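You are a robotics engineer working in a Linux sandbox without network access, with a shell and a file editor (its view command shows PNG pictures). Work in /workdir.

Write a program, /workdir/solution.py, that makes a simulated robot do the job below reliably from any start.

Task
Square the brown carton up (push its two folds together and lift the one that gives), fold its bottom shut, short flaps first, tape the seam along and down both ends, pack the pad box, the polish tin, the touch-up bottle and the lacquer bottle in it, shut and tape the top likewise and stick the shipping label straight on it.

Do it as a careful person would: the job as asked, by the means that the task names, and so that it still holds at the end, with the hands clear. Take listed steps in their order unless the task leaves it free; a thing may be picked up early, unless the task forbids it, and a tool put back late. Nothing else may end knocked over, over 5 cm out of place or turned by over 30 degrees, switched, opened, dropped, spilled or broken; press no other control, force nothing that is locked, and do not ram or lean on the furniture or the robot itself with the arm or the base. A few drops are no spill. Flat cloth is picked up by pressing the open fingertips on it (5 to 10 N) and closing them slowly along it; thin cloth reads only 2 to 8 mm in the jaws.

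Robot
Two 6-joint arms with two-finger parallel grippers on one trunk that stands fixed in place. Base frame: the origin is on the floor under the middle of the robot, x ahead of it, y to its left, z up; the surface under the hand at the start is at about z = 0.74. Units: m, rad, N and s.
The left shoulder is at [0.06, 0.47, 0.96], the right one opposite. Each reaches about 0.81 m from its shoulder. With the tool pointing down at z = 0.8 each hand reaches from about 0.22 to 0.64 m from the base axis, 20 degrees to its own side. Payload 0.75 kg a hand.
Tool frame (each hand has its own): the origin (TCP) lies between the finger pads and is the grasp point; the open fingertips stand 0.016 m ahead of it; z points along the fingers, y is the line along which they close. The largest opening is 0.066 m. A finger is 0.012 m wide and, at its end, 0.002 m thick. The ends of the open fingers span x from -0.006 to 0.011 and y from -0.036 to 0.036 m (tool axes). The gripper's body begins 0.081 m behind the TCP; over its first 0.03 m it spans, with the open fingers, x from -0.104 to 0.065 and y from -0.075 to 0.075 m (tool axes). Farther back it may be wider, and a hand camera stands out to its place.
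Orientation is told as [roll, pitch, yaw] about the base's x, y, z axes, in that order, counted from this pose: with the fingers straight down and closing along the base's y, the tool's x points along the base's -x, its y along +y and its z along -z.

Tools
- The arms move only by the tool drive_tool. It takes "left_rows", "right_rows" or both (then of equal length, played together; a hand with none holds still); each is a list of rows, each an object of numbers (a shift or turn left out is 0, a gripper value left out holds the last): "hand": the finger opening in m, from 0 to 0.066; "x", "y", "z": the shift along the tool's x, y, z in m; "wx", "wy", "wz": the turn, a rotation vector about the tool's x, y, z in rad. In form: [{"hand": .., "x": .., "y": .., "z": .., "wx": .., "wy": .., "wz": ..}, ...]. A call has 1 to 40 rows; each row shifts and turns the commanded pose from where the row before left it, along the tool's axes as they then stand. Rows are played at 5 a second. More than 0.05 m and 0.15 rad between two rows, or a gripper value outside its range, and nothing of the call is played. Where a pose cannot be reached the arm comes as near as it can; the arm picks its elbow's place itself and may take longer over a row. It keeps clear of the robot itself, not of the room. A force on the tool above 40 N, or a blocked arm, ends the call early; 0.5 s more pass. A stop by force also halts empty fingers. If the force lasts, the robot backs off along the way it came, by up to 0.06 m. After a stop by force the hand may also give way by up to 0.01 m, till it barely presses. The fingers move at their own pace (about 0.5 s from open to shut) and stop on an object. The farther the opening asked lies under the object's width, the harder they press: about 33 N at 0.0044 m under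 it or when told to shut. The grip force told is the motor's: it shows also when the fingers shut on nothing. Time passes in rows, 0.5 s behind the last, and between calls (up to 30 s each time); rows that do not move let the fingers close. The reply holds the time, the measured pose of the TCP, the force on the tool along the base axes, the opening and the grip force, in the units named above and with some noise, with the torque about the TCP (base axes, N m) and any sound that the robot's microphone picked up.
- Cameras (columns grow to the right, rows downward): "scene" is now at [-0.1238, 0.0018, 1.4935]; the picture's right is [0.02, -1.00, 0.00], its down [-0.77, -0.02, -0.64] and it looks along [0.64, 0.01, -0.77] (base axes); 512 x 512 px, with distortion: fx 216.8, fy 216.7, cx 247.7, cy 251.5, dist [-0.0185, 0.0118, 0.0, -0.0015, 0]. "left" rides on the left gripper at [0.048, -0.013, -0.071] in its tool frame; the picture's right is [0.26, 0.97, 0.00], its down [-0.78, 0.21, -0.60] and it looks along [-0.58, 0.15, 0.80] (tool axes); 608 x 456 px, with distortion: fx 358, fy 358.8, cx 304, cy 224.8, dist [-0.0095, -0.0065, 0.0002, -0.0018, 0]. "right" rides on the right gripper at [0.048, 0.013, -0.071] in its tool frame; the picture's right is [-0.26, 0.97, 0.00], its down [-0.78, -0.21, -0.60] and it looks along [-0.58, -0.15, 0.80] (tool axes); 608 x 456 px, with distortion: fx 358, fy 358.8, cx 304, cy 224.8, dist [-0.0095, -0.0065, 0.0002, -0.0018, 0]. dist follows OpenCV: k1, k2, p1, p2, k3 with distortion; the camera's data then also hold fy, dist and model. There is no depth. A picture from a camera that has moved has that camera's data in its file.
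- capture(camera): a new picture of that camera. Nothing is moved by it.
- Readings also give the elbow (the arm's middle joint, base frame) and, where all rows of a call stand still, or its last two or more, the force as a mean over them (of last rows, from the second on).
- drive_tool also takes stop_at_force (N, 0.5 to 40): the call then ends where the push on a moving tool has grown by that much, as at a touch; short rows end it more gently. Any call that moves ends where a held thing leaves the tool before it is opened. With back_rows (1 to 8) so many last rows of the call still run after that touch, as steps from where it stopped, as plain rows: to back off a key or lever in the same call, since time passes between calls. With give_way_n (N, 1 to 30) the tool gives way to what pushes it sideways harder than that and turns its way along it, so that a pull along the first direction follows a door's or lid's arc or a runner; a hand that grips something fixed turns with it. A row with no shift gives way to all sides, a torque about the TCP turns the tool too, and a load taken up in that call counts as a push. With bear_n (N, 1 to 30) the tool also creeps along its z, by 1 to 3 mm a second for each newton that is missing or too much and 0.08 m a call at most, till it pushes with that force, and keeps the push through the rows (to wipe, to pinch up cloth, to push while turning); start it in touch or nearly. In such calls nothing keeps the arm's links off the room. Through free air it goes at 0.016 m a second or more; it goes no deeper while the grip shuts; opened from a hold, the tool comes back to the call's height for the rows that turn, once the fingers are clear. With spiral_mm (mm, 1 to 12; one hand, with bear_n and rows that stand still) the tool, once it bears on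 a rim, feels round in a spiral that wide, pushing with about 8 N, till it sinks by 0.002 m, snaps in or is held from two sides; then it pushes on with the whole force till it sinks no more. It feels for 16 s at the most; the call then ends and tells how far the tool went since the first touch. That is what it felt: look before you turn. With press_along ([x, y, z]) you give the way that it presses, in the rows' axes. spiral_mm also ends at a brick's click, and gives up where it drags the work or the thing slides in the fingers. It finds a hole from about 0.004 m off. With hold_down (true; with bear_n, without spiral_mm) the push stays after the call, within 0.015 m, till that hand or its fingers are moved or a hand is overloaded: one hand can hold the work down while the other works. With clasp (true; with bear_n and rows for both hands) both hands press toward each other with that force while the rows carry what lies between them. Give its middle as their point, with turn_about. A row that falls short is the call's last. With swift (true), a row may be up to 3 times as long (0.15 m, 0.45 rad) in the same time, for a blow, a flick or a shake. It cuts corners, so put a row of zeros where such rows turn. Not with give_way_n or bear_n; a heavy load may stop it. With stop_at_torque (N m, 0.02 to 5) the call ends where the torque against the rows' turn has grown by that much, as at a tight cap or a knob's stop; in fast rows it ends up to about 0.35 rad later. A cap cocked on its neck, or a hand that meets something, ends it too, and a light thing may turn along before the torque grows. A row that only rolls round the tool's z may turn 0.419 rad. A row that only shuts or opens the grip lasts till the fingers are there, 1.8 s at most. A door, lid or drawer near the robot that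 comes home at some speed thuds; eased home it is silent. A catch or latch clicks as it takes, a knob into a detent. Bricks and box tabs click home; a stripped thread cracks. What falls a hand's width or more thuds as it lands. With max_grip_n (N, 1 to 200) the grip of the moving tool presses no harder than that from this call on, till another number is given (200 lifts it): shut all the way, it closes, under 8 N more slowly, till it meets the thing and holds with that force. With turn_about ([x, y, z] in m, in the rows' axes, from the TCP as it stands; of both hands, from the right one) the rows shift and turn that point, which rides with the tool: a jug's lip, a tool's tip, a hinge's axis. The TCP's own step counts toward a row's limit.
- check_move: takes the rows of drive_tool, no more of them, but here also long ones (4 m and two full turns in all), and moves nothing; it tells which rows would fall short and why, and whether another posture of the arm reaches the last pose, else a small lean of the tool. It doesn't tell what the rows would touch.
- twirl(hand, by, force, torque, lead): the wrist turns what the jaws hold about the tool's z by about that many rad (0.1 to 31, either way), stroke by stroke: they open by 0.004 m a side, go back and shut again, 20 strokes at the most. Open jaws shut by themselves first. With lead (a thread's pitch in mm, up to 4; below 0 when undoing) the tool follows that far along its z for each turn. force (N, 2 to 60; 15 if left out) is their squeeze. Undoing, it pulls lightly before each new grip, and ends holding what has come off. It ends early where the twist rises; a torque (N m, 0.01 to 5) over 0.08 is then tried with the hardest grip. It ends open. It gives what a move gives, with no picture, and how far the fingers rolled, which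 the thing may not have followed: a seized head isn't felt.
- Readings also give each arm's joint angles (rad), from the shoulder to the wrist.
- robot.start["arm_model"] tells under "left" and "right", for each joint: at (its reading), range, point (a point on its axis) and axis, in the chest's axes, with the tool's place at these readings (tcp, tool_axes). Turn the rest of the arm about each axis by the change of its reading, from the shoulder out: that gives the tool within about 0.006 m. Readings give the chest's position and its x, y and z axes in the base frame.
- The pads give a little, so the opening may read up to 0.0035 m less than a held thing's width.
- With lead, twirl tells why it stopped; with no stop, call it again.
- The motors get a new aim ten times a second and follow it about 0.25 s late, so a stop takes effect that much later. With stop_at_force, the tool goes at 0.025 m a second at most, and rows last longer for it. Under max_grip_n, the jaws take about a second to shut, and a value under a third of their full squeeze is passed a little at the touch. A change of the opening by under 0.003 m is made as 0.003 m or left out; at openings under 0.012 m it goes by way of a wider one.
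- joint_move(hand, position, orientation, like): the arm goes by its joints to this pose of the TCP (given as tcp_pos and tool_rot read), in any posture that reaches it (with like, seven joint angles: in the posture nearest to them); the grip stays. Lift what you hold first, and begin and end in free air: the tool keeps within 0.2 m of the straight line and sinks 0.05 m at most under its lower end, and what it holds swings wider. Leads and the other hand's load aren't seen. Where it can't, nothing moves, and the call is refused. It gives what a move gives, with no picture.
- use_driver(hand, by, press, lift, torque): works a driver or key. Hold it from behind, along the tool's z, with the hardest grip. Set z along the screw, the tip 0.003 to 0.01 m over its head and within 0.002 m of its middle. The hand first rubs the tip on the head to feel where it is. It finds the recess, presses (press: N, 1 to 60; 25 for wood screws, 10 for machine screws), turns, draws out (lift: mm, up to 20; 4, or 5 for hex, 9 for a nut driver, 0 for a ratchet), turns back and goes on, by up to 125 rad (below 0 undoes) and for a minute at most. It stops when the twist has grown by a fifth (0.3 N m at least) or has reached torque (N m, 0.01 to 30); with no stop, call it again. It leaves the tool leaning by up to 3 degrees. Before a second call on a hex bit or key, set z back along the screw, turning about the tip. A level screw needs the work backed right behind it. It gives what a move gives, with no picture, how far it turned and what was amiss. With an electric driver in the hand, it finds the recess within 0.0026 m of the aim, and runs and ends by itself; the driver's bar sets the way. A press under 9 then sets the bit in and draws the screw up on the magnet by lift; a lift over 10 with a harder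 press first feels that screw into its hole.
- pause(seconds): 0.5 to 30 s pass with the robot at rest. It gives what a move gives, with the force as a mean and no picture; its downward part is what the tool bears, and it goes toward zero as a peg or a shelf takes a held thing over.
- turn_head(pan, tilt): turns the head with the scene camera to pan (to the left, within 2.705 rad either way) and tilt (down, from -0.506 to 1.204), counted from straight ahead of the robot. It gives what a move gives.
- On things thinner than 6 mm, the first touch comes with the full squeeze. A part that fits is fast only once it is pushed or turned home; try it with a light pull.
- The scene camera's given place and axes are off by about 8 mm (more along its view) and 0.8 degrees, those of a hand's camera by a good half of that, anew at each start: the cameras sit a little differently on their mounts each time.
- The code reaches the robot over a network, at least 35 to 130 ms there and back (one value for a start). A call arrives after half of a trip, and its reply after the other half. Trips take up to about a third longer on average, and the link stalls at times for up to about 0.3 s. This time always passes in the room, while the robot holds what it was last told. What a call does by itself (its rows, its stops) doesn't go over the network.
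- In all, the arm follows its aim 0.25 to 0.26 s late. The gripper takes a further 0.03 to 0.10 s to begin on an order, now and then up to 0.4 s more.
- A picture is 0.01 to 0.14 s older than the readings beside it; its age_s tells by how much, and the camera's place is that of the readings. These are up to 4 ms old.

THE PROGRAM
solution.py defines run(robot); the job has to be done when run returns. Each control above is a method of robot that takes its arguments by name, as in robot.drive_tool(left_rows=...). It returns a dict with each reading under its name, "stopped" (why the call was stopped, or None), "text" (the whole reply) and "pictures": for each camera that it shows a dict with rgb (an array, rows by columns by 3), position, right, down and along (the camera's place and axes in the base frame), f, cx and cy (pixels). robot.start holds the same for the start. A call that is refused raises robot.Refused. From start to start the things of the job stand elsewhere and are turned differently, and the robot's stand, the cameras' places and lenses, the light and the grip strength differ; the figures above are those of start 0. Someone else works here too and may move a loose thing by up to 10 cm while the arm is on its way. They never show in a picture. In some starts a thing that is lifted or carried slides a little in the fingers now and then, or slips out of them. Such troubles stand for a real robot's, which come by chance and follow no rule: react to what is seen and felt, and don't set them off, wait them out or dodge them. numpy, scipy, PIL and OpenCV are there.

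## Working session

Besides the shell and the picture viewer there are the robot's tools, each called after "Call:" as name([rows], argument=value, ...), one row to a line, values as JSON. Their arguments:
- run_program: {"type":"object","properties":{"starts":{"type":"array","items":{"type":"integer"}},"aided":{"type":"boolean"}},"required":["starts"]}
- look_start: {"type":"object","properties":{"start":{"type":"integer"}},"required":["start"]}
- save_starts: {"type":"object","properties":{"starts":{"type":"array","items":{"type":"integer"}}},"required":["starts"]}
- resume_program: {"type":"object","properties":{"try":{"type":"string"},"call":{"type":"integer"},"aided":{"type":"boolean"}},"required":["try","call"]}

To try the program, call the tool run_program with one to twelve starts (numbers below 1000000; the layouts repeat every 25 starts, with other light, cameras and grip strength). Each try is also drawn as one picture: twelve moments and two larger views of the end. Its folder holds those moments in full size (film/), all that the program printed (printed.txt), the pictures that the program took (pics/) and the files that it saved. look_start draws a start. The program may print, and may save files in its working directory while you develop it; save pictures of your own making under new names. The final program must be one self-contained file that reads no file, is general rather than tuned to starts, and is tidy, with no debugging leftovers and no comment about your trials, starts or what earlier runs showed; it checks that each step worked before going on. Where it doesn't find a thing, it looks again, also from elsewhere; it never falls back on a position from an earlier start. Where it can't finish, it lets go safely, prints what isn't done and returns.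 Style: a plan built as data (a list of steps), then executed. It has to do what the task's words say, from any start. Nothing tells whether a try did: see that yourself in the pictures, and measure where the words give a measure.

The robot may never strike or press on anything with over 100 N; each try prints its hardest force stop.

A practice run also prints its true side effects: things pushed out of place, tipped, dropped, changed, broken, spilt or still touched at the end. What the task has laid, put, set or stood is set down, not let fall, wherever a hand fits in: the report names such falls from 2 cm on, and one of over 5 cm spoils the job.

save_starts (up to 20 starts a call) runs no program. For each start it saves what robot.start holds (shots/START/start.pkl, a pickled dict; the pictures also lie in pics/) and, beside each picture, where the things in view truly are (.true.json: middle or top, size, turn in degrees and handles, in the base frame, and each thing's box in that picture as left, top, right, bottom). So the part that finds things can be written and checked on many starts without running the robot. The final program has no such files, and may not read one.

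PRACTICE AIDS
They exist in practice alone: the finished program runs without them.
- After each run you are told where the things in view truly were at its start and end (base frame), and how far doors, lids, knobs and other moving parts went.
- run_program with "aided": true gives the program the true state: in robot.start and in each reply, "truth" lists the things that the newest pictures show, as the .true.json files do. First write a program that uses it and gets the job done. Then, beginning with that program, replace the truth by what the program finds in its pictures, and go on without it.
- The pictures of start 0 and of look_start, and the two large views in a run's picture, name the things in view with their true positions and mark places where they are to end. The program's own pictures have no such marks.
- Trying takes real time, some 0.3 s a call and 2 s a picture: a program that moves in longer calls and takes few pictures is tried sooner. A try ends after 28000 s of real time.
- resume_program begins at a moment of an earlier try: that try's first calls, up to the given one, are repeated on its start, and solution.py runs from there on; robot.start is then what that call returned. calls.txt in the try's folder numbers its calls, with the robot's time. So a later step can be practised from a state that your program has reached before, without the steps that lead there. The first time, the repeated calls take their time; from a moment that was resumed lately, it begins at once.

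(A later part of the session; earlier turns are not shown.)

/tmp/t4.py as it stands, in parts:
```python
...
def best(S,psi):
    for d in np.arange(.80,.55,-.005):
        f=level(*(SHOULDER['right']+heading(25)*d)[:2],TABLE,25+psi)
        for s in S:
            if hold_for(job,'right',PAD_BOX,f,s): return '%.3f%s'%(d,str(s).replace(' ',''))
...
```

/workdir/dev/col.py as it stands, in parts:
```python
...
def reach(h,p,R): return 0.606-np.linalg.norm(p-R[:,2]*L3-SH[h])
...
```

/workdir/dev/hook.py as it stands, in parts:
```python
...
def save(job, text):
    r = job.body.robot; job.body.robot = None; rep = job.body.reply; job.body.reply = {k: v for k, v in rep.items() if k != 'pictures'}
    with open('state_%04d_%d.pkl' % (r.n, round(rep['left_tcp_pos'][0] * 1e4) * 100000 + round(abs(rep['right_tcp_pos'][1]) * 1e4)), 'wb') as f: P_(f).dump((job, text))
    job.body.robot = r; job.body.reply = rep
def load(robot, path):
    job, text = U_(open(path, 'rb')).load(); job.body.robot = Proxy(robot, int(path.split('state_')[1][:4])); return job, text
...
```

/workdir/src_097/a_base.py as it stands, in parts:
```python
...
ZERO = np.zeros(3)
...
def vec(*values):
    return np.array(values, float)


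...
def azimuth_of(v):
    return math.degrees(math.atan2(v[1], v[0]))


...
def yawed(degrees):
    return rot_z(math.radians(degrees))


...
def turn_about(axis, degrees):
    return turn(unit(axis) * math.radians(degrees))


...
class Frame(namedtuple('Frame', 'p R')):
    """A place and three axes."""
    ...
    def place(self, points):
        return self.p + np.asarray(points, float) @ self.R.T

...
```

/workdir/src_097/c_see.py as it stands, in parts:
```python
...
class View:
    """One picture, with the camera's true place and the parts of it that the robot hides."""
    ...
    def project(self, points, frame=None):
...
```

Call:
run_program(starts=[114,119,115,116,118,121,122,123], aided=true)

```text
start 114: the program ran to its end; ended at 1766 s after 916 calls; force stops 0; side effects: none; picture: runs/098_start114/film.png
truly, at the start (base frame, m): brown carton middle [0.363, 0.095, 0.742], turned -90.0 degrees; pad box middle [0.493, -0.342, 0.754], turned 94.0 degrees; brown carton inside top [0.318, 0.095, 0.813], turned -90.0 degrees; polish tin middle [0.573, -0.108, 0.753], turned 43.0 degrees; touch-up bottle middle [0.609, -0.276, 0.777], turned -2.0 degrees; lacquer bottle middle [0.422, -0.246, 0.777], turned 0.0 degrees; shipping label middle [0.576, 0.19, 0.815], turned -90.0 degrees; brown carton left wall middle [0.363, 0.125, 0.748], turned to 2.0 degrees (shut 90.0, open 0.0); brown carton left bottom flap middle [0.281, 0.125, 0.748], turned to 0.0 degrees (shut 90.0, open 0.0); brown carton front bottom flap middle [0.277, 0.095, 0.742], turned to 0.0 degrees (shut 90.0, open 0.0); brown carton left top flap middle [0.445, 0.125, 0.748], turned to 0.0 degrees (shut 90.0, open 0.0); brown carton front top flap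 middle [0.449, 0.095, 0.742], turned to 0.0 degrees (shut 90.0, open 0.0); brown carton back wall middle [0.363, -0.045, 0.751], turned to 178.0 degrees (shut 90.0, open 0.0); brown carton back bottom flap middle [0.277, -0.045, 0.751], turned to 0.0 degrees (shut 90.0, open 0.0); brown carton back top flap middle [0.449, -0.045, 0.751], turned to 0.0 degrees (shut 90.0, open 0.0); red tape gun middle [0.407, 0.334, 0.769], turned 2.0 degrees
truly, at the end (base frame, m): brown carton middle [0.437, -0.071, 0.792], turned -93.0 degrees; shipping label middle [0.384, -0.073, 0.845], turned 177.0 degrees; red tape gun middle [0.427, 0.332, 0.769], turned 3.0 degrees; brown carton right top flap middle [0.36, -0.135, 0.839], turned to 90.3 degrees (shut 90.0, open 0.0); brown carton right wall middle [0.359, -0.171, 0.792], turned to 87.7 degrees (shut 90.0, open 0.0); brown carton back top flap middle [0.329, -0.07, 0.843], turned to 90.2 degrees (shut 90.0, open 0.0); brown carton front top flap middle [0.402, -0.069, 0.843], turned to 90.3 degrees (shut 90.0, open 0.0); brown carton back wall middle [0.293, -0.068, 0.792], turned to 92.3 degrees (shut 90.0, open 0.0)
truly, parts that move: brown carton left wall turns from 90 (shut) to 0 (open) degrees: 2 at the start, 2 to 135 on the way, 87.7 at the end; brown carton left bottom flap turns from 90 (shut) to 0 (open) degrees: 0 at the start, 0 to 148.6 on the way, 89.7 at the end; brown carton front bottom flap turns from 90 (shut) to 0 (open) degrees: 0 at the start, -48.9 to 90.4 on the way, 90 at the end; brown carton left top flap turns from 90 (shut) to 0 (open) degrees: 0 at the start, 0 to 148.4 on the way, 90 at the end; brown carton front top flap turns from 90 (shut) to 0 (open) degrees: 0 at the start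, -81.6 to 90.4 on the way, 90.3 at the end; brown carton back wall turns from 90 (shut) to 0 (open) degrees: 178 at the start, 45 to 178 on the way, 92.3 at the end; brown carton back bottom flap turns from 90 (shut) to 0 (open) degrees: 0 at the start, -47.5 to 90.4 on the way, 90 at the end; brown carton back top flap turns from 90 (shut) to 0 (open) degrees: 0 at the start, -85.6 to 90.3 on the way, 90.2 at the end
Trying to tape the top: stopped in row 11 (left hand): the held thing left the tool; the commanded pose is now the measured one.
done

start 119: the program ran to its end; ended at 409 s after 245 calls; force stops 1, the hardest at 40 N; side effects: none; picture: runs/098_start119/film.png
truly, at the start (base frame, m): brown carton middle [0.412, 0.171, 0.742], turned -104.0 degrees; pad box middle [0.531, -0.108, 0.754], turned 66.0 degrees; brown carton inside top [0.369, 0.182, 0.813], turned -104.0 degrees; polish tin middle [0.602, -0.242, 0.753], turned 9.0 degrees; touch-up bottle middle [0.604, 0.163, 0.777], turned 23.0 degrees; lacquer bottle middle [0.601, -0.127, 0.777], turned -151.0 degrees; shipping label middle [0.644, 0.273, 0.815], turned -83.0 degrees; brown carton back bottom flap middle [0.295, 0.056, 0.751], turned to 0.0 degrees (shut 90.0, open 0.0); brown carton back wall middle [0.379, 0.035, 0.751], turned to 178.0 degrees (shut 90.0, open 0.0); brown carton left bottom flap middle [0.34, 0.22, 0.748], turned to 0.0 degrees (shut 90.0, open 0.0); brown carton back top flap middle [0.463, 0.015, 0.751], turned to 0.0 degrees (shut 90.0, open 0.0); brown carton front bottom flap middle [0.329, 0.192, 0.742], turned to 0.0 degrees (shut 90.0, open 0.0); brown carton left wall middle [0.42, 0.2, 0.748], turned to 2.0 degrees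 (shut 90.0, open 0.0); brown carton left top flap middle [0.5, 0.181, 0.748], turned to 0.0 degrees (shut 90.0, open 0.0); red tape gun middle [0.441, 0.413, 0.769], turned 6.0 degrees; brown carton front top flap middle [0.496, 0.15, 0.742], turned to 0.0 degrees (shut 90.0, open 0.0)
truly, at the end (base frame, m): pad box middle [0.554, -0.603, 0.754], turned 4.0 degrees; brown carton inside top [0.369, 0.182, 0.813], turned -104.0 degrees; polish tin middle [0.566, -0.493, 0.753], turned -16.0 degrees; touch-up bottle middle [0.443, -0.802, 0.777], turned -109.0 degrees; lacquer bottle middle [0.505, -0.708, 0.777], turned 151.0 degrees; shipping label middle [0.644, 0.273, 0.815], turned -83.0 degrees; red tape gun middle [0.441, 0.413, 0.769], turned 6.0 degrees; brown carton left bottom flap middle [0.34, 0.22, 0.748], turned to 0.0 degrees (shut 90.0, open 0.0); brown carton front bottom flap middle [0.329, 0.192, 0.742], turned to -0.0 degrees (shut 90.0, open 0.0); brown carton left wall middle [0.42, 0.2, 0.748], turned to 2.0 degrees (shut 90.0, open 0.0); brown carton left top flap middle [0.5, 0.181, 0.748], turned to 0.0 degrees (shut 90.0, open 0.0)
truly, parts that move: brown carton back bottom flap turns from 90 (shut) to 0 (open) degrees: 0 at the start, 0 to 0 on the way, 0 at the end; brown carton back wall turns from 90 (shut) to 0 (open) degrees: 178 at the start, 178 to 178 on the way, 178 at the end; brown carton left bottom flap turns from 90 (shut) to 0 (open) degrees: 0 at the start, 0 to 0 on the way, 0 at the end; brown carton back top flap turns from 90 (shut) to 0 (open) degrees: 0 at the start, 0 to 0 on the way, 0 at the end; brown carton front bottom flap turns from 90 (shut) to 0 (open) degrees: 0 at the start, 0 to 0 on the way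, -0 at the end; brown carton left wall turns from 90 (shut) to 0 (open) degrees: 2 at the start, 2 to 2 on the way, 2 at the end; brown carton left top flap turns from 90 (shut) to 0 (open) degrees: 0 at the start, 0 to 0 on the way, 0 at the end; brown carton front top flap turns from 90 (shut) to 0 (open) degrees: 0 at the start, 0 to 0 on the way, 0 at the end
Trying to set the goods aside: stopped in row 6 (right hand): the force on the tool passed its limit at 40 N (the readings are from after the stop); the commanded pose is now the measured one.
done

start 115: the program ran to its end; ended at 1306 s after 733 calls; force stops 0; side effects: none; picture: runs/098_start115/film.png
truly, at the start (base frame, m): brown carton middle [0.413, 0.122, 0.742], turned -91.0 degrees; pad box middle [0.618, -0.121, 0.754], turned -173.0 degrees; brown carton inside top [0.368, 0.123, 0.813], turned -91.0 degrees; polish tin middle [0.655, -0.19, 0.753], turned 7.0 degrees; touch-up bottle middle [0.573, 0.024, 0.777], turned -15.0 degrees; lacquer bottle middle [0.484, -0.183, 0.777], turned 155.0 degrees; shipping label middle [0.626, 0.24, 0.815], turned -90.0 degrees; brown carton left bottom flap middle [0.331, 0.154, 0.748], turned to 0.0 degrees (shut 90.0, open 0.0); brown carton front bottom flap middle [0.326, 0.124, 0.742], turned to 0.0 degrees (shut 90.0, open 0.0); brown carton left wall middle [0.413, 0.153, 0.748], turned to 2.0 degrees (shut 90.0, open 0.0); brown carton back bottom flap middle [0.325, -0.016, 0.751], turned to 0.0 degrees (shut 90.0, open 0.0); brown carton left top flap middle [0.496, 0.152, 0.748], turned to 0.0 degrees (shut 90.0, open 0.0); brown carton front top flap middle [0.499, 0.121, 0.742], turned to 0.0 degrees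 (shut 90.0, open 0.0); brown carton back wall middle [0.411, -0.017, 0.751], turned to 178.0 degrees (shut 90.0, open 0.0); red tape gun middle [0.457, 0.384, 0.769], turned 2.0 degrees; brown carton back top flap middle [0.497, -0.018, 0.751], turned to 0.0 degrees (shut 90.0, open 0.0)
truly, at the end (base frame, m): brown carton middle [0.296, 0.068, 0.861], turned -136.0 degrees; pad box middle [0.495, -0.71, 0.754], turned 151.0 degrees; brown carton inside top [0.345, 0.017, 0.906], turned -136.0 degrees; polish tin middle [0.535, -0.606, 0.753], turned -25.0 degrees; touch-up bottle middle [0.43, -0.801, 0.777], turned -27.0 degrees; lacquer bottle middle [0.558, -0.494, 0.777], turned 122.0 degrees; shipping label middle [0.626, 0.24, 0.815], turned -90.0 degrees; red tape gun middle [0.383, 0.416, 0.767], turned -17.0 degrees; brown carton left wall middle [0.418, 0.086, 0.861], turned to 89.0 degrees (shut 90.0, open 0.0); brown carton front bottom flap middle [0.32, 0.043, 0.912], turned to 90.3 degrees (shut 90.0, open 0.0); brown carton left top flap middle [0.418, 0.086, 0.779], turned to 0.3 degrees (shut 90.0, open 0.0); brown carton front top flap middle [0.296, 0.068, 0.775], turned to 1.0 degrees (shut 90.0, open 0.0); brown carton back bottom flap middle [0.369, -0.011, 0.912], turned to 90.3 degrees (shut 90.0, open 0.0); brown carton right bottom flap middle [0.297, -0.03, 0.908], turned to 90.2 degrees (shut 90.0, open 0.0); brown carton right wall middle [0.271, -0.055, 0.861], turned to 89.0 degrees (shut 90.0, open 0.0); label feeder middle [0.664, 0.24, 0.777], turned -90.0 degrees
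truly, parts that move: brown carton left bottom flap turns from 90 (shut) to 0 (open) degrees: 0 at the start, 0 to 148.7 on the way, 90.3 at the end; brown carton front bottom flap turns from 90 (shut) to 0 (open) degrees: 0 at the start, -49.5 to 90.3 on the way, 90.3 at the end; brown carton left wall turns from 90 (shut) to 0 (open) degrees: 2 at the start, 2 to 135 on the way, 89 at the end; brown carton back bottom flap turns from 90 (shut) to 0 (open) degrees: 0 at the start, -54 to 90.4 on the way, 90.3 at the end; brown carton left top flap turns from 90 (shut) to 0 (open) degrees: 0 at the start, 0 to 0.4 on the way, 0.3 at the end; brown carton front top flap turns from 90 (shut) to 0 (open) degrees: 0 at the start, -0.7 to 1.1 on the way, 1 at the end; brown carton back wall turns from 90 (shut) to 0 (open) degrees: 178 at the start, 45 to 178 on the way, 91 at the end; brown carton back top flap turns from 90 (shut) to 0 (open) degrees: 0 at the start, 0 to 3.1 on the way, 1.4 at the end
Trying to tape the bottom: dropped on purpose.
Trying to put the tape gun back: the tape gun is not to be seen.
Trying to put the tape gun back: the tape gun is not to be seen.
Trying to put the tape gun back: the tape gun is not to be seen.
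Trying to put the tape gun back: the tape gun is not to be seen.
Not done: put the tape gun back

start 116: the program ran to its end; ended at 2060 s after 1093 calls; force stops 0; side effects: none; picture: runs/098_start116/film.png
truly, at the start (base frame, m): brown carton middle [0.363, 0.195, 0.742], turned -90.0 degrees; pad box middle [0.533, -0.127, 0.754], turned -103.0 degrees; brown carton inside top [0.318, 0.195, 0.813], turned -90.0 degrees; polish tin middle [0.664, 0.154, 0.753], turned 105.0 degrees; touch-up bottle middle [0.617, -0.08, 0.777], turned 116.0 degrees; lacquer bottle middle [0.557, 0.029, 0.777], turned 126.0 degrees; shipping label middle [0.576, 0.29, 0.815], turned -90.0 degrees; brown carton left wall middle [0.363, 0.225, 0.748], turned to 2.0 degrees (shut 90.0, open 0.0); brown carton left bottom flap middle [0.28, 0.225, 0.748], turned to 0.0 degrees (shut 90.0, open 0.0); brown carton front bottom flap middle [0.277, 0.195, 0.742], turned to 0.0 degrees (shut 90.0, open 0.0); brown carton left top flap middle [0.445, 0.225, 0.748], turned to 0.0 degrees (shut 90.0, open 0.0); brown carton front top flap middle [0.449, 0.195, 0.742], turned to 0.0 degrees (shut 90.0, open 0.0); red tape gun middle [0.406, 0.434, 0.769], turned 2.0 degrees; brown carton back wall middle [0.363, 0.055, 0.751], turned to 178.0 degrees (shut 90.0, open 0.0); brown carton back bottom flap middle [0.277, 0.055, 0.751], turned to 0.0 degrees (shut 90.0, open 0.0); brown carton back top flap middle [0.449, 0.055, 0.751], turned to 0.0 degrees (shut 90.0, open 0.0)
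truly, at the end (base frame, m): brown carton middle [0.405, -0.05, 0.792], turned -136.0 degrees; shipping label middle [0.576, 0.29, 0.815], turned -90.0 degrees; red tape gun middle [0.337, 0.485, 0.767], turned -9.0 degrees; brown carton back wall middle [0.301, 0.049, 0.792], turned to 91.7 degrees (shut 90.0, open 0.0); label feeder middle [0.614, 0.29, 0.777], turned -90.0 degrees; brown carton back top flap middle [0.326, 0.024, 0.843], turned to 90.3 degrees (shut 90.0, open 0.0); brown carton right top flap middle [0.305, -0.046, 0.839], turned to 90.4 degrees (shut 90.0, open 0.0); brown carton right wall middle [0.28, -0.072, 0.792], turned to 88.3 degrees (shut 90.0, open 0.0); brown carton front top flap middle [0.38, -0.025, 0.843], turned to 90.4 degrees (shut 90.0, open 0.0)
truly, parts that move: brown carton left wall turns from 90 (shut) to 0 (open) degrees: 2 at the start, 2 to 135 on the way, 88.3 at the end; brown carton left bottom flap turns from 90 (shut) to 0 (open) degrees: 0 at the start, 0 to 148.4 on the way, 89.7 at the end; brown carton front bottom flap turns from 90 (shut) to 0 (open) degrees: 0 at the start, -46.1 to 90.3 on the way, 90 at the end; brown carton left top flap turns from 90 (shut) to 0 (open) degrees: 0 at the start, 0 to 148.9 on the way, 90.4 at the end; brown carton front top flap turns from 90 (shut) to 0 (open) degrees: 0 at the start, -69.3 to 90.4 on the way, 90.4 at the end; brown carton back wall turns from 90 (shut) to 0 (open) degrees: 178 at the start, 45 to 178 on the way, 91.7 at the end; brown carton back bottom flap turns from 90 (shut) to 0 (open) degrees: 0 at the start, -47.2 to 90.4 on the way, 90 at the end; brown carton back top flap turns from 90 (shut) to 0 (open) degrees: 0 at the start, -80.9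 to 90.3 on the way, 90.3 at the end
Trying to set the goods aside: the fingers missed the polish tin.
Trying to tape the top: dropped on purpose.
Trying to put the tape gun back: the tape gun is not to be seen.
Trying to put the tape gun back: the tape gun is not to be seen.
Trying to put the tape gun back: the tape gun is not to be seen.
Trying to put the tape gun back: the tape gun is not to be seen.
Not done: put the tape gun back

start 118: the program ran to its end; ended at 1199 s after 660 calls; force stops 0; side effects: none; picture: runs/098_start118/film.png
truly, at the start (base frame, m): brown carton middle [0.302, 0.035, 0.742], turned -77.0 degrees; pad box middle [0.356, -0.308, 0.754], turned -85.0 degrees; brown carton inside top [0.258, 0.025, 0.813], turned -77.0 degrees; polish tin middle [0.538, -0.149, 0.753], turned 80.0 degrees; touch-up bottle middle [0.459, -0.227, 0.777], turned 57.0 degrees; lacquer bottle middle [0.53, -0.315, 0.777], turned 167.0 degrees; shipping label middle [0.514, 0.107, 0.815], turned -50.0 degrees; brown carton left wall middle [0.295, 0.064, 0.748], turned to 2.0 degrees (shut 90.0, open 0.0); brown carton left bottom flap middle [0.214, 0.045, 0.748], turned to 0.0 degrees (shut 90.0, open 0.0); brown carton front bottom flap middle [0.217, 0.015, 0.742], turned to 0.0 degrees (shut 90.0, open 0.0); brown carton back wall middle [0.333, -0.102, 0.751], turned to 178.0 degrees (shut 90.0, open 0.0); brown carton back bottom flap middle [0.249, -0.121, 0.751], turned to 0.0 degrees (shut 90.0, open 0.0); brown carton left top flap middle [0.375, 0.083, 0.748], turned to 0.0 degrees (shut 90.0, open 0.0); brown carton front top flap middle [0.386, 0.054, 0.742], turned to 0.0 degrees (shut 90.0, open 0.0);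 brown carton back top flap middle [0.418, -0.082, 0.751], turned to 0.0 degrees (shut 90.0, open 0.0); label feeder middle [0.543, 0.131, 0.777], turned -50.0 degrees
truly, at the end (base frame, m): brown carton middle [0.295, 0.071, 0.861], turned -137.0 degrees; pad box middle [0.557, -0.494, 0.754], turned -22.0 degrees; polish tin middle [0.421, -0.801, 0.753], turned 23.0 degrees; touch-up bottle middle [0.533, -0.606, 0.777], turned 11.0 degrees; lacquer bottle middle [0.49, -0.709, 0.777], turned 124.0 degrees; shipping label middle [0.514, 0.107, 0.815], turned -50.0 degrees; brown carton front bottom flap middle [0.314, 0.05, 0.934], turned to 52.7 degrees (shut 90.0, open 0.0); brown carton right bottom flap middle [0.294, -0.03, 0.908], turned to 90.0 degrees (shut 90.0, open 0.0); brown carton back bottom flap middle [0.368, -0.018, 0.934], turned to 52.8 degrees (shut 90.0, open 0.0); brown carton right wall middle [0.266, -0.053, 0.861], turned to 87.2 degrees (shut 90.0, open 0.0); brown carton left bottom flap middle [0.389, 0.062, 0.908], turned to 90.2 degrees (shut 90.0, open 0.0); brown carton back wall middle [0.387, -0.039, 0.861], turned to 92.8 degrees (shut 90.0, open 0.0); brown carton left wall middle [0.416, 0.085, 0.861], turned to 87.2 degrees (shut 90.0, open 0.0); brown carton right top flap middle [0.266, -0.053, 0.779], turned to 0.0 degrees (shut 90.0, open 0.0); brown carton front top flap middle [0.296, 0.07, 0.775], turned to 1.2 degrees (shut 90.0, open 0.0); brown carton back top flap middle [0.388, -0.04, 0.775], turned to -1.6 degrees (shut 90.0, open 0.0)
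truly, parts that move: brown carton left wall turns from 90 (shut) to 0 (open) degrees: 2 at the start, 2 to 135 on the way, 87.2 at the end; brown carton left bottom flap turns from 90 (shut) to 0 (open) degrees: 0 at the start, 0 to 148.7 on the way, 90.2 at the end; brown carton front bottom flap turns from 90 (shut) to 0 (open) degrees: 0 at the start, -48.2 to 90.3 on the way, 52.7 at the end; brown carton back wall turns from 90 (shut) to 0 (open) degrees: 178 at the start, 45 to 178 on the way, 92.8 at the end; brown carton back bottom flap turns from 90 (shut) to 0 (open) degrees: 0 at the start, -53.7 to 90.4 on the way, 52.8 at the end; brown carton left top flap turns from 90 (shut) to 0 (open) degrees: 0 at the start, 0 to 22.8 on the way, 10.4 at the end; brown carton front top flap turns from 90 (shut) to 0 (open) degrees: 0 at the start, -0.1 to 1.2 on the way, 1.2 at the end; brown carton back top flap turns from 90 (shut) to 0 (open) degrees: 0 at the start, -15.7 to 0 on the way, -1.6 at the end
Trying to set the goods aside: the pad box is not where it was.
Trying to tape the bottom: dropped on purpose.
Trying to tape the bottom: the tape gun is not to be seen.
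Trying to tape the bottom: the tape gun is not to be seen.
Trying to tape the bottom: the tape gun is not to be seen.
Not done: tape the bottom

start 121: the program ran to its end; ended at 1313 s after 718 calls; force stops 0; side effects: none; picture: runs/098_start121/film.png
truly, at the start (base frame, m): pad box middle [0.331, -0.162, 0.754], turned 88.0 degrees; brown carton inside top [0.286, 0.135, 0.813], turned -61.0 degrees; polish tin middle [0.447, -0.301, 0.753], turned 80.0 degrees; touch-up bottle middle [0.513, -0.299, 0.777], turned 173.0 degrees; lacquer bottle middle [0.594, 0.05, 0.777], turned 121.0 degrees; shipping label middle [0.572, 0.223, 0.815], turned -82.0 degrees; brown carton left wall middle [0.31, 0.183, 0.748], turned to 2.0 degrees (shut 90.0, open 0.0); brown carton left bottom flap middle [0.238, 0.144, 0.748], turned to 0.0 degrees (shut 90.0, open 0.0); brown carton left top flap middle [0.383, 0.223, 0.748], turned to 0.0 degrees (shut 90.0, open 0.0); brown carton back bottom flap middle [0.317, -0.007, 0.751], turned to 0.0 degrees (shut 90.0, open 0.0); brown carton front bottom flap middle [0.249, 0.115, 0.742], turned to 0.0 degrees (shut 90.0, open 0.0); brown carton front top flap middle [0.401, 0.198, 0.742], turned to 0.0 degrees (shut 90.0, open 0.0); brown carton back wall middle [0.392, 0.034, 0.751], turned to 178.0 degrees (shut 90.0, open 0.0); brown carton back top flap middle [0.468, 0.076, 0.751], turned to 0.0 degrees (shut 90.0, open 0.0); red tape gun middle [0.412, 0.388, 0.769], turned 5.0 degrees; label feeder middle [0.609, 0.228, 0.777], turned -82.0 degrees
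truly, at the end (base frame, m): brown carton middle [0.304, 0.071, 0.861], turned -138.0 degrees; pad box middle [0.589, -0.543, 0.754], turned -3.0 degrees; brown carton inside top [0.352, 0.018, 0.906], turned -138.0 degrees; polish tin middle [0.546, -0.605, 0.753], turned 51.0 degrees; touch-up bottle middle [0.505, -0.707, 0.777], turned 129.0 degrees; lacquer bottle middle [0.439, -0.801, 0.777], turned 3.0 degrees; shipping label middle [0.572, 0.223, 0.815], turned -82.0 degrees; red tape gun middle [0.321, 0.324, 0.767], turned 36.0 degrees; brown carton front bottom flap middle [0.328, 0.045, 0.912], turned to 90.3 degrees (shut 90.0, open 0.0); brown carton left wall middle [0.427, 0.084, 0.861], turned to 88.1 degrees (shut 90.0, open 0.0); brown carton front top flap middle [0.305, 0.071, 0.775], turned to 1.2 degrees (shut 90.0, open 0.0); brown carton left top flap middle [0.427, 0.084, 0.779], turned to 0.4 degrees (shut 90.0, open 0.0); brown carton right bottom flap middle [0.302, -0.029, 0.908], turned to 90.0 degrees (shut 90.0, open 0.0); brown carton back bottom flap middle [0.373, -0.012, 0.912], turned to 90.3 degrees (shut 90.0, open 0.0); brown carton right wall middle [0.275, -0.052, 0.861], turned to 88.1 degrees (shut 90.0, open 0.0); brown carton back wall middle [0.397, -0.039, 0.861], turned to 91.9 degrees (shut 90.0, open 0.0)
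truly, parts that move: brown carton left wall turns from 90 (shut) to 0 (open) degrees: 2 at the start, 2 to 135 on the way, 88.1 at the end; brown carton left bottom flap turns from 90 (shut) to 0 (open) degrees: 0 at the start, 0 to 149.2 on the way, 90.4 at the end; brown carton left top flap turns from 90 (shut) to 0 (open) degrees: 0 at the start, 0 to 0.4 on the way, 0.4 at the end; brown carton back bottom flap turns from 90 (shut) to 0 (open) degrees: 0 at the start, -48.2 to 90.4 on the way, 90.3 at the end; brown carton front bottom flap turns from 90 (shut) to 0 (open) degrees: 0 at the start, -50.3 to 90.3 on the way, 90.3 at the end; brown carton front top flap turns from 90 (shut) to 0 (open) degrees: 0 at the start, -1.6 to 2.1 on the way, 1.2 at the end; brown carton back wall turns from 90 (shut) to 0 (open) degrees: 178 at the start, 45 to 178 on the way, 91.9 at the end; brown carton back top flap turns from 90 (shut) to 0 (open) degrees: 0 at the start, 0 to 4.1 on the way, 1 at the end
Trying to tape the bottom: dropped on purpose.
Trying to put the tape gun back: the tape gun is not to be seen.
Trying to put the tape gun back: the tape gun is not to be seen.
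Trying to put the tape gun back: the tape gun is not to be seen.
Trying to put the tape gun back: the tape gun is not to be seen.
Not done: put the tape gun back

start 122: the program ran to its end; ended at 1779 s after 963 calls; force stops 0; side effects: parcel gun is still touched; picture: runs/098_start122/film.png
truly, at the start (base frame, m): brown carton middle [0.363, 0.045, 0.742], turned -90.0 degrees; pad box middle [0.514, -0.321, 0.754], turned 171.0 degrees; brown carton inside top [0.318, 0.045, 0.813], turned -90.0 degrees; polish tin middle [0.651, -0.152, 0.753], turned -68.0 degrees; touch-up bottle middle [0.423, -0.222, 0.777], turned -90.0 degrees; lacquer bottle middle [0.536, -0.017, 0.777], turned 153.0 degrees; shipping label middle [0.576, 0.14, 0.815], turned -90.0 degrees; red tape gun middle [0.407, 0.284, 0.769], turned 2.0 degrees; brown carton left wall middle [0.363, 0.075, 0.748], turned to 2.0 degrees (shut 90.0, open 0.0); brown carton left top flap middle [0.445, 0.075, 0.748], turned to 0.0 degrees (shut 90.0, open 0.0); brown carton left bottom flap middle [0.281, 0.075, 0.748], turned to 0.0 degrees (shut 90.0, open 0.0); brown carton front top flap middle [0.449, 0.045, 0.742], turned to 0.0 degrees (shut 90.0, open 0.0); brown carton front bottom flap middle [0.277, 0.045, 0.742], turned to 0.0 degrees (shut 90.0, open 0.0); brown carton back wall middle [0.363, -0.095, 0.751], turned to 178.0 degrees (shut 90.0, open 0.0); label feeder middle [0.614, 0.14, 0.777], turned -90.0 degrees; brown carton back bottom flap middle [0.277, -0.095, 0.751], turned to 0.0 degrees (shut 90.0, open 0.0)
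truly, at the end (base frame, m): brown carton middle [0.4, -0.052, 0.792], turned -137.0 degrees; shipping label middle [0.576, 0.14, 0.815], turned -90.0 degrees; red tape gun middle [0.327, 0.291, 0.798], turned 19.0 degrees; brown carton back wall middle [0.298, 0.048, 0.792], turned to 92.6 degrees (shut 90.0, open 0.0); brown carton back top flap middle [0.322, 0.022, 0.843], turned to 90.3 degrees (shut 90.0, open 0.0); brown carton left top flap middle [0.398, 0.042, 0.839], turned to 90.0 degrees (shut 90.0, open 0.0); brown carton left wall middle [0.423, 0.068, 0.792], turned to 87.4 degrees (shut 90.0, open 0.0); brown carton back bottom flap middle [0.322, 0.022, 0.742], turned to 90.0 degrees (shut 90.0, open 0.0); brown carton front top flap middle [0.376, -0.026, 0.843], turned to 90.3 degrees (shut 90.0, open 0.0); brown carton right top flap middle [0.3, -0.046, 0.839], turned to 90.2 degrees (shut 90.0, open 0.0); brown carton right wall middle [0.275, -0.072, 0.792], turned to 87.4 degrees (shut 90.0, open 0.0); label feeder middle [0.614, 0.14, 0.777], turned -90.0 degrees
truly, parts that move: brown carton left wall turns from 90 (shut) to 0 (open) degrees: 2 at the start, 2 to 135 on the way, 87.4 at the end; brown carton left top flap turns from 90 (shut) to 0 (open) degrees: 0 at the start, 0 to 147.8 on the way, 90 at the end; brown carton left bottom flap turns from 90 (shut) to 0 (open) degrees: 0 at the start, 0 to 148.6 on the way, 89.7 at the end; brown carton front top flap turns from 90 (shut) to 0 (open) degrees: 0 at the start, -83.2 to 90.4 on the way, 90.3 at the end; brown carton front bottom flap turns from 90 (shut) to 0 (open) degrees: 0 at the start, -46.4 to 90.3 on the way, 90 at the end; brown carton back wall turns from 90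 (shut) to 0 (open) degrees: 178 at the start, 45 to 178 on the way, 92.6 at the end; brown carton back bottom flap turns from 90 (shut) to 0 (open) degrees: 0 at the start, -48.3 to 90.4 on the way, 90 at the end; brown carton back top flap turns from 90 (shut) to 0 (open) degrees: 0 at the start, -79.5 to 90.3 on the way, 90.3 at the end
Trying to tape the top: dropped on purpose.
Trying to put the tape gun back: the tape gun is not to be seen.
Trying to put the tape gun back: the tape gun is not to be seen.
Trying to put the tape gun back: the tape gun is not to be seen.
Trying to put the tape gun back: the tape gun is not to be seen.
Not done: put the tape gun back

start 123: the program ran to its end; ended at 1662 s after 863 calls; force stops 0; side effects: none; picture: runs/098_start123/film.png
truly, at the start (base frame, m): pad box middle [0.547, -0.221, 0.754], turned 161.0 degrees; brown carton inside top [0.318, 0.145, 0.813], turned -90.0 degrees; polish tin middle [0.553, 0.079, 0.753], turned 136.0 degrees; touch-up bottle middle [0.422, -0.2, 0.777], turned 52.0 degrees; lacquer bottle middle [0.517, -0.046, 0.777], turned -15.0 degrees; shipping label middle [0.576, 0.24, 0.815], turned -90.0 degrees; brown carton left wall middle [0.363, 0.175, 0.748], turned to 2.0 degrees (shut 90.0, open 0.0); brown carton left bottom flap middle [0.281, 0.175, 0.748], turned to 0.0 degrees (shut 90.0, open 0.0); brown carton left top flap middle [0.445, 0.175, 0.748], turned to 0.0 degrees (shut 90.0, open 0.0); brown carton front bottom flap middle [0.277, 0.145, 0.742], turned to 0.0 degrees (shut 90.0, open 0.0); red tape gun middle [0.407, 0.384, 0.769], turned 2.0 degrees; brown carton front top flap middle [0.449, 0.145, 0.742], turned to 0.0 degrees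 (shut 90.0, open 0.0); brown carton back bottom flap middle [0.277, 0.005, 0.751], turned to 0.0 degrees (shut 90.0, open 0.0); brown carton back wall middle [0.363, 0.005, 0.751], turned to 178.0 degrees (shut 90.0, open 0.0); label feeder middle [0.614, 0.24, 0.777], turned -90.0 degrees; brown carton back top flap middle [0.449, 0.005, 0.751], turned to 0.0 degrees (shut 90.0, open 0.0)
truly, at the end (base frame, m): brown carton middle [0.392, -0.115, 0.792], turned -139.0 degrees; pad box middle [0.371, -0.035, 0.761], turned -140.0 degrees; touch-up bottle middle [0.314, -0.035, 0.781], turned 141.0 degrees; lacquer bottle middle [0.372, -0.099, 0.781], turned -106.0 degrees; shipping label middle [0.576, 0.24, 0.815], turned -90.0 degrees; brown carton back top flap middle [0.314, -0.03, 0.865], turned to 52.5 degrees (shut 90.0, open 0.0); brown carton right top flap middle [0.293, -0.104, 0.839], turned to 90.2 degrees (shut 90.0, open 0.0); brown carton front top flap middle [0.373, -0.093, 0.865], turned to 52.7 degrees (shut 90.0, open 0.0); brown carton left top flap middle [0.394, -0.019, 0.839], turned to 90.2 degrees (shut 90.0, open 0.0); brown carton right wall middle [0.267, -0.128, 0.792], turned to 88.5 degrees (shut 90.0, open 0.0); brown carton back wall middle [0.295, -0.008, 0.792], turned to 91.5 degrees (shut 90.0, open 0.0); brown carton left wall middle [0.421, 0.005, 0.792], turned to 88.5 degrees (shut 90.0, open 0.0); brown carton right bottom flap middle [0.293, -0.104, 0.745], turned to 89.7 degrees (shut 90.0, open 0.0); brown carton back bottom flap middle [0.319, -0.035, 0.742], turned to 90.1 degrees (shut 90.0, open 0.0); brown carton left bottom flap middle [0.394, -0.019, 0.745], turned to 89.7 degrees (shut 90.0, open 0.0);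 red tape gun middle [0.52, 0.151, 0.769], turned 100.0 degrees
truly, parts that move: brown carton left wall turns from 90 (shut) to 0 (open) degrees: 2 at the start, 2 to 134.7 on the way, 88.5 at the end; brown carton left bottom flap turns from 90 (shut) to 0 (open) degrees: 0 at the start, 0 to 148.6 on the way, 89.7 at the end; brown carton left top flap turns from 90 (shut) to 0 (open) degrees: 0 at the start, 0 to 148.9 on the way, 90.2 at the end; brown carton front bottom flap turns from 90 (shut) to 0 (open) degrees: 0 at the start, -52.5 to 90.4 on the way, 90.1 at the end; brown carton front top flap turns from 90 (shut) to 0 (open) degrees: 0 at the start, -80.1 to 90.4 on the way, 52.7 at the end; brown carton back bottom flap turns from 90 (shut) to 0 (open) degrees: 0 at the start, -51.8 to 90.4 on the way, 90.1 at the end; brown carton back wall turns from 90 (shut) to 0 (open) degrees: 178 at the start, 45.3 to 178 on the way, 91.5 at the end; brown carton back top flap turns from 90 (shut) to 0 (open) degrees: 0 at the start, -85.3 to 90.2 on the way, 52.5 at the end
Trying to tape the top: dropped on purpose.
Trying to tape the top: the left hand cannot reach.
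Trying to tape the top: the left hand cannot reach.
Trying to tape the top: the left hand cannot reach.
Not done: tape the top
```

```bash
cd /workdir && for s in 114 115 116 118 121 122 123; do echo == $s; grep -n -A200 "DROP\|held thing left the tool.*left\|left hand): the held" runs/098_start$s/log.txt | grep -i "DROP\|gun\|FAIL" | cut -c1-170 | head -7; done; python - <<'E'
from PIL import Image, ImageDraw
import glob,pickle,numpy as np
S=Image.new('RGB',(1500,760))
for i,s in enumerate((115,116,118,121,122,123)):
    caps=sorted(glob.glob('runs/098_start%d/cap*.pkl'%s)); best=None
    for f in caps[-12:]:
        c=pickle.load(open(f,'rb'))
        t=[x for x in c['truth'] or [] if 'gun' in x['name']]
        if t and c['cam']=='left':
            b=t[0].get('box') or t[0].get('boxes'); best=c,t[0]
            if 'views_of' in c['tag'] or 'peer' in c['tag']: break
    if not best: best=c,{}
    print(s,best[1])
    im=Image.fromarray(best[0]['pic']['rgb']).resize((500,375)); ImageDraw.Draw(im).text((4,4),str(s),fill=(0,255,255)); S.paste(im,((i%3)*500,(i//3)*380))
S.save('/tmp/a.png')
E
```

```text
== 114
253:   FAIL #737 c199 stopped in row 11 (left hand): the held thing left the tool; the commanded pose is now the measured one @ tape_seam>take_gun>shift>glide>play_
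257-   FAIL check #746 c202
258-   meas #752 c204 inspect<locate tape gun pose0 sup 0.86 seen 426 (532 265 769) y-7 err (-5 1 0) y-0.5 tilt 0
259-   meas #758 c206 inspect<locate tape gun pose0 sup 0.88 seen 400 (532 264 769) y-7 err (-5 1 0) y-0.6 tilt 0
260-   meas #761 c207 confirm<take_gun tape gun pose0 sup 0.96 seen 180 (533 264 769) y-6 err (-4 1 0) y0.1 tilt 0
261-   #765 c207 take_gun wait ft=52 kb=90 kt=52 lb=89 lt=89 lw=87 rt=90 mid(350 3 792) c(400 -48 792) y-138 t90 | miss (-1 1 0) (0 2 2) op (22 66) 
262-   #767 c207 take_gun wait fb=90 ft=52 kt=52 lb=89 lt=89 lw=87 rt=90 mid(350 3 792) c(400 -48 792) y-138 t90 | miss (-2 1 -4) (0 3 2) op (22 66) ROLLER (289 97 -49) p
== 115
175:   DROP at (450 287 1020) 16 24
177-   FAIL #462 c118 dropped on purpose @ tape_seam>put_gun_back>travel>play_
181-## put the tape gun back #474 c123 t=896
182-   meas #480 c125 inspect<locate tape gun pose0 sup 0.08 seen 428 (579 334 769) y4 err (34 24 2) y-3.6 tilt 175
183-   hunt #486 c127 tape gun (436 455) y119 | true (544 310 767) y7
184-   meas #492 c129 inspect<locate tape gun pose0 sup 0.33 seen 381 (420 457 769) y125 err (-121 145 2) y-60.3 tilt 174
185-   hunt #499 c132 tape gun (523 263) y-10 | true (540 314 767) y6
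== 116
317:   DROP at (415 362 1019) 21 27
319-   FAIL #833 c212 dropped on purpose @ tape_seam>put_gun_back>travel>play_
323-## put the tape gun back #846 c217 t=1646
324-   meas #852 c219 inspect<locate tape gun pose0 sup 0.17 seen 465 (549 426 769) y5 err (46 36 2) y-0.3 tilt 176
325-   hunt #858 c221 tape gun (482 506) y75 | true (501 395 767) y6
326-   meas #864 c223 inspect<locate tape gun pose0 sup 0.28 seen 396 (500 484 769) y60 err (2 87 2) y55.2 tilt 174
327-   hunt #871 c226 tape gun (469 333) y-20 (141 507) y170 | true (497 397 767) y5
== 118
184:   DROP at (461 248 1021) 8 25
186-   FAIL #444 c120 dropped on purpose @ tape_seam>lay_tape>approach>travel>play_
190-   FAIL check #452 c123
191-   meas #458 c125 inspect<locate tape gun pose0 sup 0.06 seen 456 (580 276 769) y1 err (55 28 2) y-2.3 tilt 175
192-   hunt #464 c127 tape gun (528 342) y59 | true (522 246 767) y3
193-   meas #470 c129 inspect<locate tape gun pose0 sup 0.34 seen 387 (538 316 769) y45 err (17 65 2) y42.1 tilt 176
194-   hunt #477 c132 tape gun (495 196) y-20 | true (519 251 767) y2
== 121
185:   DROP at (438 257 1043) 13 24
187-   FAIL #464 c114 dropped on purpose @ tape_seam>put_gun_back>travel>play_
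191-## put the tape gun back #476 c119 t=907
192-   meas #482 c121 inspect<locate tape gun pose0 sup 0.07 seen 400 (533 393 769) y35 err (67 26 2) y-0.7 tilt 176
193-   hunt #488 c123 tape gun (439 418) y70 | true (465 366 767) y36
194-   meas #494 c125 inspect<locate tape gun pose0 sup 0.33 seen 436 (428 428 769) y78 err (-37 62 2) y42.3 tilt 176
195-   hunt #502 c128 tape gun (454 285) y5 | true (465 366 767) y36
== 122
307:   DROP at (374 258 986) 22 23
308-   FAIL #783 c203 dropped on purpose @ tape_seam>put_gun_back>travel>play_
312-## put the tape gun back #796 c208 t=1531
313-   meas #802 c210 inspect<locate tape gun pose0 sup 0.05 seen 463 (563 274 769) y16 err (86 -13 -30) y-1.8 tilt 90
314-   hunt #808 c212 tape gun | true (477 287 799) y18
315-   hunt #815 c215 tape gun | true (477 287 799) y18
316-   hunt #822 c218 tape gun | true None
== 123
349:   DROP at (455 245 1039) 12 24
350-   FAIL #773 c208 dropped on purpose @ tape_seam>lay_tape>approach>travel>play_
361-   FAIL check #781 c211
362-   meas #787 c213 inspect<locate tape gun pose0 sup 0.02 seen 395 (534 374 769) y15 err (-11 75 0) y-85.0 tilt 0
363-   hunt #793 c215 tape gun (540 307) y100 | true (545 299 769) y100
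364-   meas #799 c217 inspect<locate tape gun pose0 sup 0.81 seen 374 (541 308 769) y100 err (-4 9 0) y0.4 tilt 0
379-   meas #816 c225 inspect<locate tape gun pose0 sup 0.82 seen 355 (541 308 769) y100 err (-4 9 0) y0.4 tilt 0
115 {'name': 'red tape gun', 'centre': [0.383, 0.416, 0.767], 'size': [0.307, 0.125, 0.058], 'yaw': -17.0, 'tilt': 176, 'foot_top_z': [0.726, 0.808], 'handles': [[0.3, 0.46, 0.761]]}
116 {'name': 'red tape gun', 'centre': [0.337, 0.485, 0.767], 'size': [0.307, 0.125, 0.058], 'yaw': -9.0, 'tilt': 176, 'foot_top_z': [0.726, 0.808], 'handles': [[0.248, 0.516, 0.761]]}
118 {'name': 'red tape gun', 'centre': [0.352, 0.379, 0.767], 'size': [0.307, 0.125, 0.058], 'yaw': -9.0, 'tilt': 176, 'foot_top_z': [0.728, 0.807], 'handles': [[0.262, 0.411, 0.761]]}
121 {'name': 'red tape gun', 'centre': [0.321, 0.324, 0.767], 'size': [0.307, 0.125, 0.058], 'yaw': 36.0, 'tilt': 176, 'foot_top_z': [0.726, 0.809], 'handles': [[0.236, 0.283, 0.76]]}
122 {'name': 'red tape gun', 'centre': [0.327, 0.291, 0.798], 'size': [0.307, 0.125, 0.058], 'yaw': 19.0, 'tilt': 90, 'foot_top_z': [0.716, 0.881], 'handles': [[0.237, 0.261, 0.803]]}
123 {'name': 'red tape gun', 'centre': [0.52, 0.151, 0.769], 'size': [0.307, 0.125, 0.058], 'yaw': 100.0, 'tilt': 0, 'foot_top_z': [0.74, 0.798], 'handles': [[0.554, 0.062, 0.769]]}
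```

View /tmp/a.png

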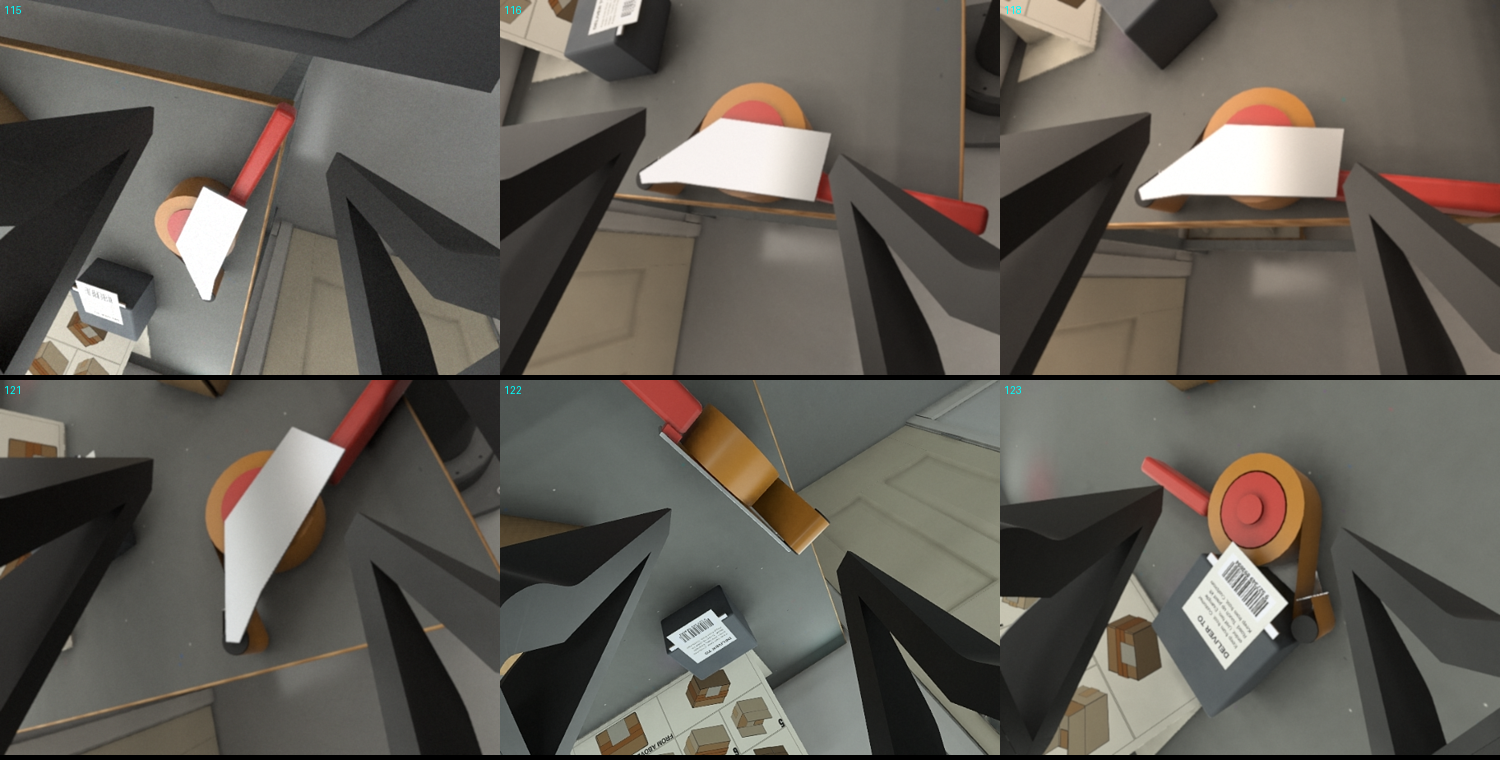

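```bash
cd /workdir && export OMP_NUM_THREADS=1 OPENBLAS_NUM_THREADS=1
cat > dev/caps.py <<'E'
# helpers: load saved job states and pictures of dev runs
import glob,pickle,time,sys
for f in sorted(glob.glob('/workdir/src/*.py')): exec(compile(open(f).read(),f,'exec'))
np.set_printoptions(suppress=True,linewidth=200,precision=4)
class U_(pickle.Unpickler):
    def persistent_load(s,n): return globals()[n]
    def find_class(s,m,n): return globals()[n] if n in globals() and not m.startswith(('numpy','scipy')) else super().find_class(m,n)
def job_of(d,k=-1): return U_(open(sorted(glob.glob(d+'/state_*.pkl'))[k],'rb')).load()[0]
def view_of(job,d,n):
    c=pickle.load(open(d+'/cap%03d.pkl'%n,'rb')); job.body.reply=c['rep']; v=View(job.eyes,c['cam'],c['pic']); v.cap=c; return v
E
cat > /tmp/p.py <<'E'
exec(open('/workdir/dev/caps.py').read())
from PIL import Image
out=[]
for s,ns in ((115,(123,124,127,128)),(116,(217,218,221,222)),(118,(123,124,127,128)),(121,(119,120,123,124))):
    d='/workdir/runs/098_start%d'%s; job=job_of(d); row=[]
    for n in ns:
        v=view_of(job,d,n); t=[x for x in v.cap['truth'] if 'gun' in x['name']][0]
        c,h=vec(*t['centre']),vec(*t['handles'][0]); yaw=azimuth_of(c-h)+np.degrees(np.arctan2(.017,.093))
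        F=Frame(ZERO,yawed(yaw)@turn_about((0,1,0),-3.7)@turn_about((1,0,0),180)); F=Frame(c-F.R@vec(-.1415,.0505,0),F.R)
        xs,ys=np.meshgrid(np.arange(-.31,.04,.001),np.arange(-.03,.13,.001)); P=F.place(np.c_[xs.ravel(),ys.ravel(),np.full(xs.size,-.029)])
        px=v.project(P).reshape(*xs.shape,2).astype(np.float32); im=cv2.remap(v.cap['pic']['rgb'],px,None,cv2.INTER_LINEAR)
        for x in np.arange(-.3,.04,.05): im[::3,int(round((x+.31)*1e3))]=(0,255,255)
        for y in (0,.05,.1): im[int(round((y+.03)*1e3)),::3]=(0,255,255)
        row.append(im)
    print(s,F.p,yaw); out.append(np.hstack(row))
Image.fromarray(np.vstack(out)).save('/tmp/a.png')
E
python /tmp/p.py
```

```text
115 [0.53   0.4122 0.7761] 6.100206365913361
116 [0.4893 0.4975 0.7761] 4.947183335766677
118 [0.5153 0.352  0.7761] 3.084047530194452
121 [0.4053 0.448  0.7761] 36.109526615402004
```

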